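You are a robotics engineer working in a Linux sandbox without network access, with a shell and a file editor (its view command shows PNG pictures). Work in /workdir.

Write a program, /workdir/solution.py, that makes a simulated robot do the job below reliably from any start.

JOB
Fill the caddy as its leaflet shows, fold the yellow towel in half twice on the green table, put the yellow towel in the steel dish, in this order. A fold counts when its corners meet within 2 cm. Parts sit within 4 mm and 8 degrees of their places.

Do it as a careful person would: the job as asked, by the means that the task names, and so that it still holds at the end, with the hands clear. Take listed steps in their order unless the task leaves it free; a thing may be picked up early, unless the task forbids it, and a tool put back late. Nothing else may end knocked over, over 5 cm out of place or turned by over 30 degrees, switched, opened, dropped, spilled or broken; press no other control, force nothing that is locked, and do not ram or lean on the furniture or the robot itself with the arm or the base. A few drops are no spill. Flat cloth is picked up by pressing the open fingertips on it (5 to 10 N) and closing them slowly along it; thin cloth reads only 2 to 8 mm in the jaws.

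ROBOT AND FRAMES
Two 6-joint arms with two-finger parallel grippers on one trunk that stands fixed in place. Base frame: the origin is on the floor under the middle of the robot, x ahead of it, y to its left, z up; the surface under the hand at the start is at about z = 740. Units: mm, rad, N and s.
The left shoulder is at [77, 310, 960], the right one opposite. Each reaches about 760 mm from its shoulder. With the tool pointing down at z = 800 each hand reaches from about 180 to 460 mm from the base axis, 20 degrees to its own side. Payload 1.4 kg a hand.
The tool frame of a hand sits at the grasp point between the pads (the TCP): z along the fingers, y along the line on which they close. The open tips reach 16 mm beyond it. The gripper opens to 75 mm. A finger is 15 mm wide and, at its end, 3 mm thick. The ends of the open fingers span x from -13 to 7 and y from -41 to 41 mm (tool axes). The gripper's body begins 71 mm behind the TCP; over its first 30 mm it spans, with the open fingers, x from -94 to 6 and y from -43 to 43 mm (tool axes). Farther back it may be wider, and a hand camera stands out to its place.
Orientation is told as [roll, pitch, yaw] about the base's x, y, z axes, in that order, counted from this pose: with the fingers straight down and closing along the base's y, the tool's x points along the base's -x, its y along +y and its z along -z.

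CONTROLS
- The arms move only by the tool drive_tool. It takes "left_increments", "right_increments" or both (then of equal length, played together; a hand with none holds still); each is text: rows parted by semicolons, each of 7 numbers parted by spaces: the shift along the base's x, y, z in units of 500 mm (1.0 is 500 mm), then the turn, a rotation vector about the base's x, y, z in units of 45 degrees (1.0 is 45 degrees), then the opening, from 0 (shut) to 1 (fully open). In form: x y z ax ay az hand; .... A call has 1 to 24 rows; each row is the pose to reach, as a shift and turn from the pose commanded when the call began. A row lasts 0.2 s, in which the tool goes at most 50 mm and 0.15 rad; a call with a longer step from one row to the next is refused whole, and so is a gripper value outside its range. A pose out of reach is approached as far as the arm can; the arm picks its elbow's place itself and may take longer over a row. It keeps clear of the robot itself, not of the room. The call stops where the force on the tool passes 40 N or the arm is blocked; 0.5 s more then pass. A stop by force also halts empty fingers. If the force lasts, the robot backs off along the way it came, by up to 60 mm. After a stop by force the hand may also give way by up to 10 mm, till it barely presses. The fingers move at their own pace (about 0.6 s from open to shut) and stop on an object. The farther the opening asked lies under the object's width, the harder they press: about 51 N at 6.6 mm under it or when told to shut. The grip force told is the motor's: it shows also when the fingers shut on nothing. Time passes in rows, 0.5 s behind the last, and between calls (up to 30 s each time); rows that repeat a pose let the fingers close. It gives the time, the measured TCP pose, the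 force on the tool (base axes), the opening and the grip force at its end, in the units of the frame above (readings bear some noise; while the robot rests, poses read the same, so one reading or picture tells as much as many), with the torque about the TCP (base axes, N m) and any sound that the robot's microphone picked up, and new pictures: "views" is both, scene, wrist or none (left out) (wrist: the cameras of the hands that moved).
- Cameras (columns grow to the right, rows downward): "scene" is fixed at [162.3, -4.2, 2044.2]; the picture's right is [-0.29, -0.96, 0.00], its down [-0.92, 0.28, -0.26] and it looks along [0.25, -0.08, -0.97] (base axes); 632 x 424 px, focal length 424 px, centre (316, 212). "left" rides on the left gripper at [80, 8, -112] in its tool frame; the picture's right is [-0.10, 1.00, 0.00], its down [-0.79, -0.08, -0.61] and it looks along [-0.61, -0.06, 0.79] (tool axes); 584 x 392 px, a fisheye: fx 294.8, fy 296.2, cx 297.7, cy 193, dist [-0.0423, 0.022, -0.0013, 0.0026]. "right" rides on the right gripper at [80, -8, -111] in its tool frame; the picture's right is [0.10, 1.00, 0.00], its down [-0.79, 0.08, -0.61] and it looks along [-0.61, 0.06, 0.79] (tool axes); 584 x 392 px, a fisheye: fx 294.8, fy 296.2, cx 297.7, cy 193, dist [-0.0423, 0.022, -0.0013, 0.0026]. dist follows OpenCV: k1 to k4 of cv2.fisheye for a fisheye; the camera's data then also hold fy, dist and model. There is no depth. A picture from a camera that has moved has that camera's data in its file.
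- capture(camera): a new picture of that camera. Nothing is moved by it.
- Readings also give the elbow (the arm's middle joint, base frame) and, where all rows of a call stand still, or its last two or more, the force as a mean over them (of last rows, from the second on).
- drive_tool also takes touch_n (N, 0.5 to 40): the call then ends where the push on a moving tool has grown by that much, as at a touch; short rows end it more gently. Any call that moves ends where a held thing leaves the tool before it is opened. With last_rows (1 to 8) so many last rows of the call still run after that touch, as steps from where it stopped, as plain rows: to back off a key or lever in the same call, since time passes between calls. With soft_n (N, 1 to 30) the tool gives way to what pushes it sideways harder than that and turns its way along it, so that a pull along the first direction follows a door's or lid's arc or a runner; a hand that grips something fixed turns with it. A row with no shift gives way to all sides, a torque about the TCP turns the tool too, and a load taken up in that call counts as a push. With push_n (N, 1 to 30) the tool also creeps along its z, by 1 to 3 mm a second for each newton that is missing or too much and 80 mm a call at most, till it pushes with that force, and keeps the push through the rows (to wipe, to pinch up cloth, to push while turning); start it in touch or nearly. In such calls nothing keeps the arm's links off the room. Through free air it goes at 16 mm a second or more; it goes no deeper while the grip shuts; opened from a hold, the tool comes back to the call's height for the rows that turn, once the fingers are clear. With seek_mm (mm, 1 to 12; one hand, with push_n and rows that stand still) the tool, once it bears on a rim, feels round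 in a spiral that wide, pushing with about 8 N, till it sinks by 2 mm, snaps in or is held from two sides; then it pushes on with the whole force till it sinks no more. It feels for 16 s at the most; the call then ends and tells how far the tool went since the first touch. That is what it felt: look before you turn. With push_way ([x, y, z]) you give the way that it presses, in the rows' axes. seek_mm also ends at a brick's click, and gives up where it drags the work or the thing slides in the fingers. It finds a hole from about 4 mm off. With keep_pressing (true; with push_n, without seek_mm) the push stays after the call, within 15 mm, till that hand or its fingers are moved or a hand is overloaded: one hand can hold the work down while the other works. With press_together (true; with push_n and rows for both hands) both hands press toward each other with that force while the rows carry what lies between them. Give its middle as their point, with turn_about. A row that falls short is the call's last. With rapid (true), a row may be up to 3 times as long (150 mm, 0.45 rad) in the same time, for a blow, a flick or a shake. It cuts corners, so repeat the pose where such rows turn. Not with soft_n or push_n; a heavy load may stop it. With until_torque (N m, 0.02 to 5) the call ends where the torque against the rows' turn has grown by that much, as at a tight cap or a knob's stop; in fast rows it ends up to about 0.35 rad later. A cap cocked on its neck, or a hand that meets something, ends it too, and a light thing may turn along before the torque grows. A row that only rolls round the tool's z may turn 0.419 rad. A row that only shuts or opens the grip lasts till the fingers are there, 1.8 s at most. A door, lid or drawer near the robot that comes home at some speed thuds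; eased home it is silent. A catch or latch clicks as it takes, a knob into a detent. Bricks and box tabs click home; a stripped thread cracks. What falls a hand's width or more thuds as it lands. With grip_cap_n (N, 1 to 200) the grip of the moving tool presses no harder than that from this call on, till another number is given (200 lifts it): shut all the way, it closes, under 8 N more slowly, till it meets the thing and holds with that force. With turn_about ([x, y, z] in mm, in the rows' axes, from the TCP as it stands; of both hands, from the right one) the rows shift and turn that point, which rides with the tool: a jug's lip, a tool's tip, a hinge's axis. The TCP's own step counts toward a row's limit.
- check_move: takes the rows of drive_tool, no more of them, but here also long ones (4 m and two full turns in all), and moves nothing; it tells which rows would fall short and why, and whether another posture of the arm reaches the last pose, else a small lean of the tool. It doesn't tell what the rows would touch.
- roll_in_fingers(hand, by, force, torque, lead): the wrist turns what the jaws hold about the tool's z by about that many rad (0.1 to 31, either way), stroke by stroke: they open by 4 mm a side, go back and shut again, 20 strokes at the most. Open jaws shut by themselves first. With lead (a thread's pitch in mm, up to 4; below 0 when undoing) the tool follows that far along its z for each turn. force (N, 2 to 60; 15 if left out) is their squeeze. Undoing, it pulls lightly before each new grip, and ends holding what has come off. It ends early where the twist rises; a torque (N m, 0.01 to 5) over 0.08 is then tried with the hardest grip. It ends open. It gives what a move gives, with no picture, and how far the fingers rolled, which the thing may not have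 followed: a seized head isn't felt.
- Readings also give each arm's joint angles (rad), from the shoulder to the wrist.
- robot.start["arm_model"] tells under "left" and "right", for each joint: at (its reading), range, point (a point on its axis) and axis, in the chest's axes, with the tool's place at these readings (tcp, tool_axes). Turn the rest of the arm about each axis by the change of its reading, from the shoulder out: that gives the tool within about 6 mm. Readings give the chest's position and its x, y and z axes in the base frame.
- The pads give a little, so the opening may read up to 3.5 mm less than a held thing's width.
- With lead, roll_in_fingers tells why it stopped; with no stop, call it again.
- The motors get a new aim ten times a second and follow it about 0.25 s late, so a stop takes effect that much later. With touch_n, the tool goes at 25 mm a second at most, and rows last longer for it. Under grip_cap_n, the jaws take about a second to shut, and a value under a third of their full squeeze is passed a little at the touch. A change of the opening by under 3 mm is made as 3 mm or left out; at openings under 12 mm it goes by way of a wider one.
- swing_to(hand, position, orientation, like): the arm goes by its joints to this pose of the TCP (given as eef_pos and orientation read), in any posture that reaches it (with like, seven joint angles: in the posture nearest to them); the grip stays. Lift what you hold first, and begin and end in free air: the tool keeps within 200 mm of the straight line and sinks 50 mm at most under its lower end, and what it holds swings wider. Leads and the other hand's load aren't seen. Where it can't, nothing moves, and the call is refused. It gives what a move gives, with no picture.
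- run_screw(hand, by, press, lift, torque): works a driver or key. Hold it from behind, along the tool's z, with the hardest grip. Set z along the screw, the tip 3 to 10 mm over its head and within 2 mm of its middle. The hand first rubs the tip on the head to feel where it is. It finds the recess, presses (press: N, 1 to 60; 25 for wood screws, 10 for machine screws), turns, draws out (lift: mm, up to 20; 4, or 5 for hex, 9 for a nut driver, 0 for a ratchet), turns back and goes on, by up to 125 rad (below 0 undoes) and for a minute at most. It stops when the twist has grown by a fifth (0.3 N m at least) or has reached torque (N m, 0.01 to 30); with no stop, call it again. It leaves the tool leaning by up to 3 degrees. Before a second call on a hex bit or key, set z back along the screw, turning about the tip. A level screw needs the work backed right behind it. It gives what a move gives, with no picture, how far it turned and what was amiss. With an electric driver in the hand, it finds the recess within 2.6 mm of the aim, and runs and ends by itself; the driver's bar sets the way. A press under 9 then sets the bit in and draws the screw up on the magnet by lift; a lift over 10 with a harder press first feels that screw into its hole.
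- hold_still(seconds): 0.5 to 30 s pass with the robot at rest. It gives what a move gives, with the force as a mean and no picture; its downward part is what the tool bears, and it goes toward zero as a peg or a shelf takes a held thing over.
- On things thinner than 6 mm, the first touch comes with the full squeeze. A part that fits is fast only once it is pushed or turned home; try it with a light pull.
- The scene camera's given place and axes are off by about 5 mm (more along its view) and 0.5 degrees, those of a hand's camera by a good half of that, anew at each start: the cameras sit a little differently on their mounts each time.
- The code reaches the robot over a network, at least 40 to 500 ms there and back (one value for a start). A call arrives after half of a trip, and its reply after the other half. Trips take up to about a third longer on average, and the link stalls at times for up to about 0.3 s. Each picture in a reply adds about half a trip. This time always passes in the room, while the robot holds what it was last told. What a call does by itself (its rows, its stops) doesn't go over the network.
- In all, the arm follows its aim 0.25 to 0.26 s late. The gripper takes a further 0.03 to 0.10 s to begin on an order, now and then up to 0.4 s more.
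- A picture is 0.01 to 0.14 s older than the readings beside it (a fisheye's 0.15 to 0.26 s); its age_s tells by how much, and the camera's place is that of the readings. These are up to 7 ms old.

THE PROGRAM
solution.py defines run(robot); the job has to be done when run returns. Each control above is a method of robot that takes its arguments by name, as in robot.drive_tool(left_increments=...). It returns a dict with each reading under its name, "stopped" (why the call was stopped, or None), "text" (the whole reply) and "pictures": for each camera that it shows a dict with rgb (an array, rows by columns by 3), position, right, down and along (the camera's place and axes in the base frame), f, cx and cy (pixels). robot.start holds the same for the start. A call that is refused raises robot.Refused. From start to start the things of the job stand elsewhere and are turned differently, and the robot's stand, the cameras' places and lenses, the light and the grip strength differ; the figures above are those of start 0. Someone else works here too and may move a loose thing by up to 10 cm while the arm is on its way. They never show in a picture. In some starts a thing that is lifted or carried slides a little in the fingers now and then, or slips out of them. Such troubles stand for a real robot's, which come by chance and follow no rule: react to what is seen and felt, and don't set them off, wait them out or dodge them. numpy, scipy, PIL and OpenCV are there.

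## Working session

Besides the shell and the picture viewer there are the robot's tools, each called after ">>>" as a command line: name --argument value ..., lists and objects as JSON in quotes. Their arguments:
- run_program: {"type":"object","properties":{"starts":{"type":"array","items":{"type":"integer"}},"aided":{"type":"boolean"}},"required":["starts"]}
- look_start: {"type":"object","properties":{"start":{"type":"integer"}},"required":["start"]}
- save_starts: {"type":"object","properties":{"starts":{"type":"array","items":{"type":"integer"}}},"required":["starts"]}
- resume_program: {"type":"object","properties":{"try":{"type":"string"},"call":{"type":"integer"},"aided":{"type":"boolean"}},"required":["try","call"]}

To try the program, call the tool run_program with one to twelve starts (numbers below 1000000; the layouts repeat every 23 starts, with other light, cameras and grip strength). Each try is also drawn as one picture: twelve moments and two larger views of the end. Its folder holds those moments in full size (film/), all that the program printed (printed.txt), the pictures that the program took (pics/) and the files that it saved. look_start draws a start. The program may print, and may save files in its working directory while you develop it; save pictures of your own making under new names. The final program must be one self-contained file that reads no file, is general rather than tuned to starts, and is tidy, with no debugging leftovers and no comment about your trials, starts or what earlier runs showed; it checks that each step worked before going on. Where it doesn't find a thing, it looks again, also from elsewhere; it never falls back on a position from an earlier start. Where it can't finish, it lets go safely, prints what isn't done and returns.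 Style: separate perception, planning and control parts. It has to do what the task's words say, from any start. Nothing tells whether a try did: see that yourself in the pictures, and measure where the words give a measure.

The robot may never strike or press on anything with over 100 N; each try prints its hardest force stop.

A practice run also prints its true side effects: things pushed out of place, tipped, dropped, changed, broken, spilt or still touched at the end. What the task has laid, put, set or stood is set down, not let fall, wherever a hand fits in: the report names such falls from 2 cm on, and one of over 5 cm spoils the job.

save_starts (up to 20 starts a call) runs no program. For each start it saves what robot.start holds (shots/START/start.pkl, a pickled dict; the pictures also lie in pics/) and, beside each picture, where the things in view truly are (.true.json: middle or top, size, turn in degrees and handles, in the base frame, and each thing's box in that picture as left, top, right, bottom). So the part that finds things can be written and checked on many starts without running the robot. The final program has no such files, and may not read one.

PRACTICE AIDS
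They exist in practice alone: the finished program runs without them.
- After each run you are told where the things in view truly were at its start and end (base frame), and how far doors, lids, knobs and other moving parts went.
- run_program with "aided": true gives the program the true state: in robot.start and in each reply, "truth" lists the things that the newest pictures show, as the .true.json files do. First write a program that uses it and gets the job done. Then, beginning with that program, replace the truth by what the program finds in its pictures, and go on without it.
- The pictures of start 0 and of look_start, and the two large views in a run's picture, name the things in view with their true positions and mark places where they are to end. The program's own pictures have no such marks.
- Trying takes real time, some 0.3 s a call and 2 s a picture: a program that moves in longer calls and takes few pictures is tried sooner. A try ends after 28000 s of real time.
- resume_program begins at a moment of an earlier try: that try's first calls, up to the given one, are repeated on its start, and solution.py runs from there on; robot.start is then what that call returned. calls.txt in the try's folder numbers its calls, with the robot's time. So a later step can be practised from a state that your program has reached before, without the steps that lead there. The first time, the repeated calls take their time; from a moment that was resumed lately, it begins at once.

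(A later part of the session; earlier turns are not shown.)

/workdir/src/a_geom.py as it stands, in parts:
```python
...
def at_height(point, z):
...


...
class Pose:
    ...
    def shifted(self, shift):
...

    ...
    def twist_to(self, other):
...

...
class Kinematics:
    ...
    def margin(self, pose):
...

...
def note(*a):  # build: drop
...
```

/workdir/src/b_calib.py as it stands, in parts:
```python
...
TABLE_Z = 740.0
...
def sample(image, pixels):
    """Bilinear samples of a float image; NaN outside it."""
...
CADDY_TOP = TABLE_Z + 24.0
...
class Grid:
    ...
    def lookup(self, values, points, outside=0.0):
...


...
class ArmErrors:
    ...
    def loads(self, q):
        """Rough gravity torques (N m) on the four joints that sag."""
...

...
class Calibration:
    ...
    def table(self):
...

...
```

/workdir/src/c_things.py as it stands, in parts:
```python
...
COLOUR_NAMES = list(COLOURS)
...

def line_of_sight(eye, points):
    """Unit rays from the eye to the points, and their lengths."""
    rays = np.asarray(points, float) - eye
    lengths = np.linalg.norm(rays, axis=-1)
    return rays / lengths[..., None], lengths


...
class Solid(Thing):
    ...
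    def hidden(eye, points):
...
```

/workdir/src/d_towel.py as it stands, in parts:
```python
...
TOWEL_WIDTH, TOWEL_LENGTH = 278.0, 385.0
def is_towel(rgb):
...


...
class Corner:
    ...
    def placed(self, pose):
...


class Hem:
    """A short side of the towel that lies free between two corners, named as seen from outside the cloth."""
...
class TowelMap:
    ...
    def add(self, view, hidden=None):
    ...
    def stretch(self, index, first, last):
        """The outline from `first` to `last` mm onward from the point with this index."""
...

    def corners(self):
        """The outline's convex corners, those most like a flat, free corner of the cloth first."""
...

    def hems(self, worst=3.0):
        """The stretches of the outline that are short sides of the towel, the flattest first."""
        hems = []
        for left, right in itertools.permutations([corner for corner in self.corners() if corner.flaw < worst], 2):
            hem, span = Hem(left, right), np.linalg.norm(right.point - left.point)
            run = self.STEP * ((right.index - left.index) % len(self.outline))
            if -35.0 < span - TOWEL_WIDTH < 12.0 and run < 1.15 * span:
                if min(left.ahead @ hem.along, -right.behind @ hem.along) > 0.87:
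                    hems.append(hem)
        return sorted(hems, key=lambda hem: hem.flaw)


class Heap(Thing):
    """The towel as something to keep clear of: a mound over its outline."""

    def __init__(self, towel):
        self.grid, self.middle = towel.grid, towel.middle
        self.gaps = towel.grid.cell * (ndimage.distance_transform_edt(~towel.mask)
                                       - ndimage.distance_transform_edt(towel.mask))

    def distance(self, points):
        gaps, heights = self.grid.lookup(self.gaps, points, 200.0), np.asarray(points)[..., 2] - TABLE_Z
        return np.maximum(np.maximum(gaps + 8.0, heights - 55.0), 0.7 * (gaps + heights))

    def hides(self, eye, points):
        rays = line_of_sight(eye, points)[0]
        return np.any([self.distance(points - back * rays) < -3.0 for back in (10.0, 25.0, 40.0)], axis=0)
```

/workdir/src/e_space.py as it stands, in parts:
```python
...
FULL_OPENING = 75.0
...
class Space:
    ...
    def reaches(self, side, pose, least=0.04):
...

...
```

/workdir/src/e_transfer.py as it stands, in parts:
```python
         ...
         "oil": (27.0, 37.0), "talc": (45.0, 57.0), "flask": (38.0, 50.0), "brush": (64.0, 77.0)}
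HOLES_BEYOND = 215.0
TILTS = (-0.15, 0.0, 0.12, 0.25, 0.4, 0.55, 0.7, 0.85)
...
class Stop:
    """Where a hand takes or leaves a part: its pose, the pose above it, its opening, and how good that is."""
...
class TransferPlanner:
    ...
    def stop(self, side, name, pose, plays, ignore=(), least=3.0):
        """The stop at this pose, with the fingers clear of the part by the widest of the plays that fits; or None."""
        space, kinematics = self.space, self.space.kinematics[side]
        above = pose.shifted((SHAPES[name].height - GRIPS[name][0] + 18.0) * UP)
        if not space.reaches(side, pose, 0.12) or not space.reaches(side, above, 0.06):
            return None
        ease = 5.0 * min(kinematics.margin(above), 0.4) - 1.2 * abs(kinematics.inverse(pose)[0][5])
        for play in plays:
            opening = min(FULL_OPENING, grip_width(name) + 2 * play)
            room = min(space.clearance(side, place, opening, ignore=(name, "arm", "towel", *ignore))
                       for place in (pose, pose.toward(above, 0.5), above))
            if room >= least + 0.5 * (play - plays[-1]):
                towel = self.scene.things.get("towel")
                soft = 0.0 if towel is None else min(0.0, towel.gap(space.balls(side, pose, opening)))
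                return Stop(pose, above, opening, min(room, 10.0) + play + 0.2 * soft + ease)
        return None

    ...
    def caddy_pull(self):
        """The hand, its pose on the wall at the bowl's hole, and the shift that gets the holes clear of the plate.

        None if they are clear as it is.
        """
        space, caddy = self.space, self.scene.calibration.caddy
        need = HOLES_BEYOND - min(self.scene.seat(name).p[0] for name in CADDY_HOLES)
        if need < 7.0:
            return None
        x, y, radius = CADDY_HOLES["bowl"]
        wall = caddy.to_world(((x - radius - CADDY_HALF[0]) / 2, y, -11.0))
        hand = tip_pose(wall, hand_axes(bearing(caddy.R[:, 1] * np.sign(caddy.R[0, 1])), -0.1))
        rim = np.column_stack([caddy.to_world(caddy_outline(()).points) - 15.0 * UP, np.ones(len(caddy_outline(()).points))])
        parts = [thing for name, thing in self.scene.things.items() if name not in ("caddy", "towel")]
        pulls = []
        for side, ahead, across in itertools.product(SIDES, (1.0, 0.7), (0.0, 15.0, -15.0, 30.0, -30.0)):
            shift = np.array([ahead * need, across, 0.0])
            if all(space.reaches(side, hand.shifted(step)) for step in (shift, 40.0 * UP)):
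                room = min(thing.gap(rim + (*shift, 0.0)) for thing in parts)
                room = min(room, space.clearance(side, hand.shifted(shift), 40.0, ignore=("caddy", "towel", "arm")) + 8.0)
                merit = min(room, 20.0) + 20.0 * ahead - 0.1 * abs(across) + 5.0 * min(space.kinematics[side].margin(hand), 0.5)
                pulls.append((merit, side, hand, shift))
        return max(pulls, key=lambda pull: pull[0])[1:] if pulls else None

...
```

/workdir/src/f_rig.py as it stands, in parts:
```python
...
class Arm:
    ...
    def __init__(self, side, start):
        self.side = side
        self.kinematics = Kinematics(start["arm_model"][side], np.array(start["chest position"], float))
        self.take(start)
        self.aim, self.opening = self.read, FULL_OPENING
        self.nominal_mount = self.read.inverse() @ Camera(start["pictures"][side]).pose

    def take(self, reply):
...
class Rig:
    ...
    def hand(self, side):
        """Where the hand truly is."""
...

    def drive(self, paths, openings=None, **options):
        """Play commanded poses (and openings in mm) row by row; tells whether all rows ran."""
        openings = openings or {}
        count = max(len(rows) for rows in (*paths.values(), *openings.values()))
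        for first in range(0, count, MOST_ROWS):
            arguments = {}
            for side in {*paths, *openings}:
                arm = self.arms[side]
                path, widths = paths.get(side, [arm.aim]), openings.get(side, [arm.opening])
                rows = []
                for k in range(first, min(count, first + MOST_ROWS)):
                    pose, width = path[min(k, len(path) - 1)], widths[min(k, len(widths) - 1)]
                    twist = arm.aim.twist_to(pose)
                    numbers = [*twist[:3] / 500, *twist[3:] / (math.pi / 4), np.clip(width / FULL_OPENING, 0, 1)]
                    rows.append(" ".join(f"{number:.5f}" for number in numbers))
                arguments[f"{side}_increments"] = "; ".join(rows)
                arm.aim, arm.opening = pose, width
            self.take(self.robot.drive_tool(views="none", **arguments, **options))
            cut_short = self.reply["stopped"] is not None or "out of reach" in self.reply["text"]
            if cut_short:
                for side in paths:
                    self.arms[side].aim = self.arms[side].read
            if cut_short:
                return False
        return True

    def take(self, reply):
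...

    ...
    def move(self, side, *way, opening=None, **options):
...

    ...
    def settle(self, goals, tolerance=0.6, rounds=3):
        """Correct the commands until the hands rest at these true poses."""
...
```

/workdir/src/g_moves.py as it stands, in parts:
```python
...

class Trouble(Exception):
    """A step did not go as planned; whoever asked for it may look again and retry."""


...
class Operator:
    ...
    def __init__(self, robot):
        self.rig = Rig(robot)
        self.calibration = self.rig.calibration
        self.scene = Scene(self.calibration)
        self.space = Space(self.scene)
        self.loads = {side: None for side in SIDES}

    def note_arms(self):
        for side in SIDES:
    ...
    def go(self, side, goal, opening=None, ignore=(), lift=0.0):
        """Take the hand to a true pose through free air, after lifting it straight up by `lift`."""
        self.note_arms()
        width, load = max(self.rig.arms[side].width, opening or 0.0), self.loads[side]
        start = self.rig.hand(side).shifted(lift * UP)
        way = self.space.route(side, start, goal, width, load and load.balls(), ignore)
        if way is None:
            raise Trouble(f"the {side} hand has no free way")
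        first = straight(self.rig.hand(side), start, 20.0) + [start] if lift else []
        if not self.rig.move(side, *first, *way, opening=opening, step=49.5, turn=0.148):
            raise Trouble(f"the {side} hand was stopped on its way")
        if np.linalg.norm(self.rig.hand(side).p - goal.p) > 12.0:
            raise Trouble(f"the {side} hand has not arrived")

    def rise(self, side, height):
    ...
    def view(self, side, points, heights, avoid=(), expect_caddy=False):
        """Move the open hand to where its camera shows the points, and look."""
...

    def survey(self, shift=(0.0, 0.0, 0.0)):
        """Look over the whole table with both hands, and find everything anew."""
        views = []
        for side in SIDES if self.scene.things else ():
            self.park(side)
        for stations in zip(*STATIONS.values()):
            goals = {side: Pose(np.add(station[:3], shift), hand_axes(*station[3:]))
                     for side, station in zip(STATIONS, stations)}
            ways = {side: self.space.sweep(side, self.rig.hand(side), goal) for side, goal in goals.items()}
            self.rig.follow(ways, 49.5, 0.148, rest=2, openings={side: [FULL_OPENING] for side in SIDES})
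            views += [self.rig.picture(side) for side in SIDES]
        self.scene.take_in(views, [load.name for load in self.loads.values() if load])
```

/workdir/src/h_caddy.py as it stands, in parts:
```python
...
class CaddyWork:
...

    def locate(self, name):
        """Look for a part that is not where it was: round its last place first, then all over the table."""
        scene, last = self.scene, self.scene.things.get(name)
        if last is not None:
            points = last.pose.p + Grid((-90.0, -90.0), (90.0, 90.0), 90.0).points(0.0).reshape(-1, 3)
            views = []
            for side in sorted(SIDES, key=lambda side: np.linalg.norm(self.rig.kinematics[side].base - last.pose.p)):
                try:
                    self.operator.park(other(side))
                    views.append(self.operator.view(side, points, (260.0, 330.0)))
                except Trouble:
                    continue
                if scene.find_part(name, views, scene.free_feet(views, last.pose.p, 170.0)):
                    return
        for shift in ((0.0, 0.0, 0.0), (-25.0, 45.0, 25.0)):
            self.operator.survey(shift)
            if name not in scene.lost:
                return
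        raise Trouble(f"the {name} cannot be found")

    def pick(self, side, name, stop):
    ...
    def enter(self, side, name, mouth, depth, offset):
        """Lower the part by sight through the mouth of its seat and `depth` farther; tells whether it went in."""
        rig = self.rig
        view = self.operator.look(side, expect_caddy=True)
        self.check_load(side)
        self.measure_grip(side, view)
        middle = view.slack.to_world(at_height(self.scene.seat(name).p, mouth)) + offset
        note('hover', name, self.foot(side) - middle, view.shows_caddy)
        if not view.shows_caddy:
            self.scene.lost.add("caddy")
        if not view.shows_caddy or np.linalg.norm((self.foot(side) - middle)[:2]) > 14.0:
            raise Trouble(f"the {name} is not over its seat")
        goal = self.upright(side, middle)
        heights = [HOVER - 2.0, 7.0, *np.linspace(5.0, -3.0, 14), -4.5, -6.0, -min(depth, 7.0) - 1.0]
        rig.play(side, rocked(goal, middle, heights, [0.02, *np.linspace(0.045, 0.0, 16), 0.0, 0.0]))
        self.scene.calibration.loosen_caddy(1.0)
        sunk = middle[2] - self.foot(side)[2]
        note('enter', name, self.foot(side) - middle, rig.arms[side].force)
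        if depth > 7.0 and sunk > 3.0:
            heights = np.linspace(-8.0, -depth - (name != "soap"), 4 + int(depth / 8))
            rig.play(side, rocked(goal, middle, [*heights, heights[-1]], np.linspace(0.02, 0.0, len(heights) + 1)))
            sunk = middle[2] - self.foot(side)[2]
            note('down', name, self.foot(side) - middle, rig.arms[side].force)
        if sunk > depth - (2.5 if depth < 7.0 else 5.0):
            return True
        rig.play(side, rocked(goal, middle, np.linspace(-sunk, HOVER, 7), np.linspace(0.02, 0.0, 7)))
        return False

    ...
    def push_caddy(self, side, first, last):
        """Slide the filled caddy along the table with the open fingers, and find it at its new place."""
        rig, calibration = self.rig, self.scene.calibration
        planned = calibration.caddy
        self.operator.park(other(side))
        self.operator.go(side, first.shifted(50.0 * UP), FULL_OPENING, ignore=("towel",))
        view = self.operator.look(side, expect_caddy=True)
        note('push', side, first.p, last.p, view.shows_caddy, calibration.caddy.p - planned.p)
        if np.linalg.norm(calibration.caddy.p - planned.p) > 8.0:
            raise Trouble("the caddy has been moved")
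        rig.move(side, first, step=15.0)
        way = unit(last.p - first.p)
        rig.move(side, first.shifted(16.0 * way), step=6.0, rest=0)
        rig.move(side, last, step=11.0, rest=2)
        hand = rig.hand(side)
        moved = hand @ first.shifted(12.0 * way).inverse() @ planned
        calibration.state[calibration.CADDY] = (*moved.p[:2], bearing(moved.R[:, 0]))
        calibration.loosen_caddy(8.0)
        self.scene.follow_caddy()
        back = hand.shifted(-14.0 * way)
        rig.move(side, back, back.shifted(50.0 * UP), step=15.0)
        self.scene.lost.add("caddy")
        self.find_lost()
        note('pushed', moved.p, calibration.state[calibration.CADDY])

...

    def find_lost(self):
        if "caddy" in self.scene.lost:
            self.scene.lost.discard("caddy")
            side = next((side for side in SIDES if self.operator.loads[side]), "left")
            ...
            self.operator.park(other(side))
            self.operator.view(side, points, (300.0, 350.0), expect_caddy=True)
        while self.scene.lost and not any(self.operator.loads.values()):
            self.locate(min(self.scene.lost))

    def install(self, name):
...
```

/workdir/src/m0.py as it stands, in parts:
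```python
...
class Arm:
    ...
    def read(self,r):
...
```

```bash
cd /workdir && sed -n 239,272p src/c_things.py
```

```text
def part_edges(view, solid, reach, hidden):
    """Points on the part's visible outlines, where the picture has their edges, the normals, and how many were sought."""
    camera, eye = view.camera, solid.pose.to_local(view.camera.pose.p)
    curve = solid.shape.curves(eye)
    placed = curve.placed(solid.pose)
    pixels, normals = placed.in_picture(camera)
    rays = camera.rays(pixels + normals * np.array([-1.5, -0.2, 0.2, 1.5])[:, None, None]) @ solid.pose.R
    depths, colours = solid.shape.cast(eye, rays)
    sought = (colours[1] != colours[2]) & (colours[0] == colours[1]) & (colours[2] == colours[3])
    sought &= depths[1:3].min(axis=0) > np.linalg.norm(curve.points - eye, axis=1) - 5.0
    sought &= (colours.max(axis=0) > MIRROR_COLOUR) & np.isfinite(sample(view.rgb, pixels)[:, 0])
    sought &= ~hidden(camera.pose.p, placed.points)
    pixels, normals, colours = pixels[sought], normals[sought], colours[:, sought]
    offsets = np.arange(-reach - 2.0, reach + 2.01, 0.5)
    values = profiles(view.rgb, pixels, normals, offsets)
    strength = np.linalg.norm(values[:, 2:-6] - values[:, 6:-2], axis=-1)
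    choice = np.sqrt(strength)
    for colour, other_colour, part in ((colours[0], colours[3], values[:, :-8]), (colours[3], colours[0], values[:, 8:])):
        choice *= np.where(colour[:, None] == NOTHING, 1.0 - 0.8 * likeness(part, other_colour[:, None]),
                           0.03 + np.sqrt(likeness(part, colour[:, None])))
    shift, sound = peak_offsets(strength, offsets[4:-4], 14.0, choice)
    sound &= np.nan_to_num(choice).max(axis=1, initial=0.0) > 0.6
    return curve.points[sought][sound], (pixels + normals * shift[:, None])[sound], normals[sound], len(sound)


def fit_part(views, solid, spread, hidden, reaches=(8.0, 4.0, 2.5, 2.0)):
    """Fit the part's pose, known to within `spread` (a covariance of its twist), to the views.

    Gives the part at its new place, and the share of its visible outlines that the pictures bear out.
    """
    state, information, share = np.zeros(6), np.linalg.inv(spread), 0.0
    for reach in reaches:
        trial = Solid(solid.shape, solid.pose.nudged(state))
        found = [part_edges(view, trial, reach, hidden) for view in views]
```

```bash
cd /workdir && python - <<'E'
import re
def sub(path,a,b,n=1):
    s=open(path).read(); assert s.count(a)>=1,(path,a); open(path,'w').write(s.replace(a,b) if n==0 else s.replace(a,b,n))
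# towel colour known to the part fitter
d=open('src/d_towel.py').read(); m=re.search(r'def is_towel\(rgb\):.*?\n\n\n',d,re.S); open('src/d_towel.py','w').write(d.replace(m.group(0),''))
sub('src/c_things.py','def line_of_sight(',m.group(0)+'def line_of_sight(')
sub('src/c_things.py','''    sought &= ~hidden(camera.pose.p, placed.points)
''','''    sought &= ~hidden(camera.pose.p, placed.points)
    covered = is_towel(sample(view.rgb, pixels - 2.5 * normals)) & is_towel(sample(view.rgb, pixels + 2.5 * normals))
    sought &= ~covered | np.any(colours == COLOUR_NAMES.index("yellow"), axis=0)
''')
# rig
sub('src/f_rig.py','''        self.aim, self.opening = self.read, FULL_OPENING
''','''        self.aim, self.opening = self.read, FULL_OPENING
        self.aim_is_exact = True
''')
sub('src/f_rig.py','''            cut_short = self.reply["stopped"] is not None or "out of reach" in self.reply["text"]
            if cut_short:
                for side in paths:
                    self.arms[side].aim = self.arms[side].read
            if cut_short:
                return False
        return True
''','''            if self.reply["stopped"] is not None or "out of reach" in self.reply["text"]:
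                for side in {*paths, *openings}:
                    self.arms[side].aim, self.arms[side].aim_is_exact = self.arms[side].read, False
                return False
        return True

    def renew_aim(self, side):
        """In free air, give the arm its aim anew if a call that ended early has left that in doubt."""
        arm = self.arms[side]
        if arm.aim_is_exact:
            return
        angles = Rotation.from_matrix(arm.aim.R @ FINGERS_DOWN.T).as_euler("xyz")
        note('renew', side, arm.aim.twist_to(arm.read) * [1, 1, 1, 57, 57, 57])
        try:
            self.take(self.robot.swing_to(hand=side, position=arm.aim.p.tolist(), orientation=angles.tolist(),
                                          like=[float(angle) for angle in self.reply[f"{side}_joint angles"]]))
        except self.robot.Refused as refusal:
            note('refused', refusal)
            return
        note('renewed', side, arm.aim.twist_to(arm.read) * [1, 1, 1, 57, 57, 57], self.reply['stopped'])
        arm.aim_is_exact = self.reply["stopped"] is None
''')
sub('src/g_moves.py','''        if np.linalg.norm(self.rig.hand(side).p - goal.p) > 12.0:
            raise Trouble(f"the {side} hand has not arrived")
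''','''        if goal.p[2] > TABLE_Z + 150.0:
            self.rig.renew_aim(side)
        self.rig.settle({side: goal}, 9.0, 1)
        if np.linalg.norm(self.rig.hand(side).p - goal.p) > 15.0:
            raise Trouble(f"the {side} hand has not arrived")
''')
# caddy
sub('src/e_transfer.py','HOLES_BEYOND = 215.0','HOLES_BEYOND = 240.0')
sub('src/e_transfer.py','''        for side, ahead, across in itertools.product(SIDES, (1.0, 0.7), (0.0, 15.0, -15.0, 30.0, -30.0)):
            shift = np.array([ahead * need, across, 0.0])
            if all(space.reaches(side, hand.shifted(step)) for step in (shift, 40.0 * UP)):
''','''        for side, ahead, across in itertools.product(SIDES, np.arange(need, 9.0, -9.0), (0.0, 15.0, -15.0, 30.0, -30.0)):
            shift = np.array([ahead, across, 0.0])
            if all(space.reaches(side, hand.shifted(step)) for step in (shift, 40.0 * UP)):
''')
sub('src/e_transfer.py','''                merit = min(room, 20.0) + 20.0 * ahead - 0.1 * abs(across) + 5.0 * min(space.kinematics[side].margin(hand), 0.5)
                pulls.append((merit, side, hand, shift))
''','''                merit = min(room, 20.0) + 0.6 * ahead - 0.1 * abs(across) + 5.0 * min(space.kinematics[side].margin(hand), 0.5)
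                pulls += [(merit, side, hand, shift)] if room > 10.0 else []
''')
sub('src/e_transfer.py','''        if need < 7.0:
            return None
''','''        if need < 10.0:
            return None
''')
sub('src/e_transfer.py','''                return Stop(pose, above, opening, min(room, 10.0) + play + 0.2 * soft + ease)
''','''                eye = (pose @ space.calibration.mounts[side]).p + 25.0 * UP
                below = at_height(pose.p, CADDY_TOP) + np.outer(np.arange(0.0, -41.0, -10.0), (1.0, 0.0, 0.0))
                blind = PLATE.hides(eye, below).mean()
                return Stop(pose, above, opening, min(room, 10.0) + play + 0.2 * soft + ease - 5.0 * blind)
''')
sub('src/h_caddy.py','''        if not view.shows_caddy:
            self.scene.lost.add("caddy")
        if not view.shows_caddy or np.linalg''','''        if view.shows_caddy is False:
            self.scene.lost.add("caddy")
        if view.shows_caddy is False or np.linalg''')
sub('src/h_caddy.py','''        rig.move(side, last, step=11.0, rest=2)
''','''        rig.move(side, last, step=11.0)
        rig.settle({side: last}, 4.0, 2)
''')
sub('src/h_caddy.py','''        back = hand.shifted(-14.0 * way)
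        rig.move(side, back, back.shifted(50.0 * UP), step=15.0)
''','''        back = hand.shifted(-14.0 * way)
        rig.move(side, back, back.shifted(50.0 * UP), step=12.0)
''')
sub('src/h_caddy.py','''    def locate(self, name):
        """Look for a part that is not where it was: round its last place first, then all over the table."""
''','''    def locate(self, name, surveys):
        """Look for a part that is not where it was: round its last place first, then all over the table."""
''')
sub('src/h_caddy.py','''        for shift in ((0.0, 0.0, 0.0), (-25.0, 45.0, 25.0)):
            self.operator.survey(shift)
            if name not in scene.lost:
                return
        raise Trouble(f"the {name} cannot be found")
''','''        for _ in range(surveys):
            self.operator.survey()
            if name not in scene.lost:
                return
''')
sub('src/h_caddy.py','''    def find_lost(self):
''','''    def find_lost(self, wanted=None):
        """Look for the things that have gone from their places, and for the wanted part hardest."""
''')
sub('src/h_caddy.py','''        while self.scene.lost and not any(self.operator.loads.values()):
            self.locate(min(self.scene.lost))
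''','''        if any(self.operator.loads.values()):
            return
        if wanted is not None and wanted not in self.scene.things:
            self.scene.lost.add(wanted)
        for name in sorted(self.scene.lost):
            if name in self.scene.lost:
                self.locate(name, 2 if name == wanted else 1)
        missing, self.scene.lost = self.scene.lost, set()
        if wanted in missing:
            raise Trouble(f"the {wanted} cannot be found")
''')
sub('src/h_caddy.py','''                self.find_lost()
                if side is None:''','''                self.find_lost(name)
                if side is None:''')
sub('src/g_moves.py','''    def survey(self, shift=(0.0, 0.0, 0.0)):
        """Look over the whole table with both hands, and find everything anew."""
        views = []
''','''    def survey(self):
        """Look over the whole table with both hands, from other places each time, and find everything anew."""
        views, shift = [], next(self.shifts)
''')
sub('src/g_moves.py','''        self.loads = {side: None for side in SIDES}
''','''        self.loads = {side: None for side in SIDES}
        self.surveys = 0
''')
sub('src/g_moves.py','views, shift = [], next(self.shifts)\n','views, shift = [], STATION_SHIFTS[self.surveys % len(STATION_SHIFTS)]\n        self.surveys += 1\n')
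sub('src/g_moves.py','\n\nclass Trouble','STATION_SHIFTS = ((0.0, 0.0, 0.0), (-25.0, 45.0, 25.0), (-10.0, -45.0, -15.0))\n\n\nclass Trouble')
# hems
d=open('src/d_towel.py').read(); a=d.index('    def hems(self'); b=d.index('class Heap')
open('src/d_towel.py','w').write(d[:a]+'''    def hems(self, worst=2.0):
        """The stretches of the outline that are short sides of the towel, the flattest first."""
        hems = []
        for left, right in itertools.permutations([corner for corner in self.corners() if corner.flaw < worst], 2):
            hem, span = Hem(left, right), np.linalg.norm(right.point - left.point)
            run = self.STEP * ((right.index - left.index) % len(self.outline))
            if not -55.0 < span - TOWEL_WIDTH < 12.0 or run > 1.08 * span:
                continue
            edge, inward = self.stretch(left.index, 16.0, run - 16.0), np.cross(UP, hem.along)
            border = np.concatenate([edge + depth * inward for depth in (8.0, 14.0, 20.0, 26.0)])
            shades = self.grid.lookup(np.nan_to_num(self.rgb[..., 0]), border)
            straight = np.abs((edge - left.point) @ inward).max() < 20.0
            if straight and shades.std() < 0.08 * shades.mean() and min(left.ahead @ hem.along, -right.behind @ hem.along) > 0.92:
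                hems.append(hem)
        return sorted(hems, key=lambda hem: hem.flaw)


'''+d[b:])
E
sed -i 's/straight = np.abs((edge/even = np.abs((edge/; s/if straight and shades/if even and shades/' src/d_towel.py
python w/s3.py 018_start6 012_start13; cat w/p9.py | head -40
```

```text
018_start6 lost set() | bowl 0.70/0.35 0.89 | soap 0.69/0.20 0.61 | lid 0.74/0.26 0.87 | wax 0.65/0.28 0.87 | oil 0.55/0.23 0.72 | talc 0.61/0.23 0.64 | flask 0.61/0.28 0.62 | brush 0.45/0.25 0.48
012_start13 lost set() | bowl 0.63/0.35 0.95 | soap 0.74/0.20 0.62 | lid 0.65/0.30 0.77 | wax 0.68/0.30 0.87 | oil 0.47/0.26 0.81 | talc 0.72/0.28 0.61 | flask 0.64/0.27 0.65 | brush 0.69/0.22 0.73
import sys; sys.path.insert(0,'/workdir/w'); sys.path.insert(0,'/workdir/src')
from p7 import *; from e_cloth import *
np.set_printoptions(precision=0,suppress=True)
for k in range(int(sys.argv[1]),23,2):
    sc,T=scene_of(k); sp=Space(sc); P=TransferPlanner(sp); C=ClothPlanner(sp); cal=sc.calibration; t=time.time(); out=[]
    pu=P.caddy_pull()
    if pu: cal.state[cal.CADDY][:2]+=pu[2][:2]
    for n in SEATS: sc.seated[n]=seat_in_caddy(n)
    sc.follow_caddy(); site,y=C.site(); y0=cal.caddy.p[1]
    def slide(y):
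        for _ in range(3):
            if abs(cal.caddy.p[1]-y)<15: return
            p=P.caddy_push(y)
            if p is None: out.append('NOPUSH'); return
            way=unit(p[2].p-p[1].p); m=p[2]@p[1].shifted(12*way).inverse()@cal.caddy; cal.state[cal.CADDY]=(*m.p[:2],bearing(m.R[:,0])); sc.follow_caddy(); out.append(f'{p[0][0]}{tilt_of(p[1])*57:.0f}->{m.p[:2]}')
    if y>y0: slide(y)
    c=np.array(T['yellow towel']['own_corners']); b=unit(at_height(c[1]-c[2],0)); q=Corner(at_height(c[2],743),rot_z(-1.45)@b,b,0,0)
    d=C.stretch(q)
    if d:
        e=d.way[-1].to_world(19*UP); out.append(f'pull {d.side[0]} {e[:2]} span {np.linalg.norm(e-c[1])+28:.0f} t{tilt_of(d.way[-1])*57:.0f}')
        a=unit(at_height(e-c[1],0)); L=Corner(at_height(e-250*a,743),a,rot_z(1.57)@a,0,0)
        d=C.drag('right',L,site+(0,139,0),heading(-.5)); out.append(f'L {L.point[:2]} '+(f'cost {d.cost:.1f}' if d else 'NODRAG'))
    else: out.append('NOPULL')
    if y>y0: slide(y0)
    print(k,site[:2],round(y0),*out,'%.0fs'%(time.time()-t),flush=True)
```

```bash
cd /workdir && wc -l src/*.py
```

```text
   218 src/a_geom.py
   502 src/b_calib.py
   358 src/c_things.py
   143 src/d_scene.py
   165 src/d_towel.py
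    36 src/dev.py
   113 src/e_cloth.py
   171 src/e_space.py
   179 src/e_transfer.py
   151 src/f_rig.py
   109 src/g_moves.py
   338 src/h_caddy.py
   220 src/i_towel.py
    46 src/m0.py
   101 src/x0.py
    51 src/x1.py
    75 src/x2.py
  2976 total
```

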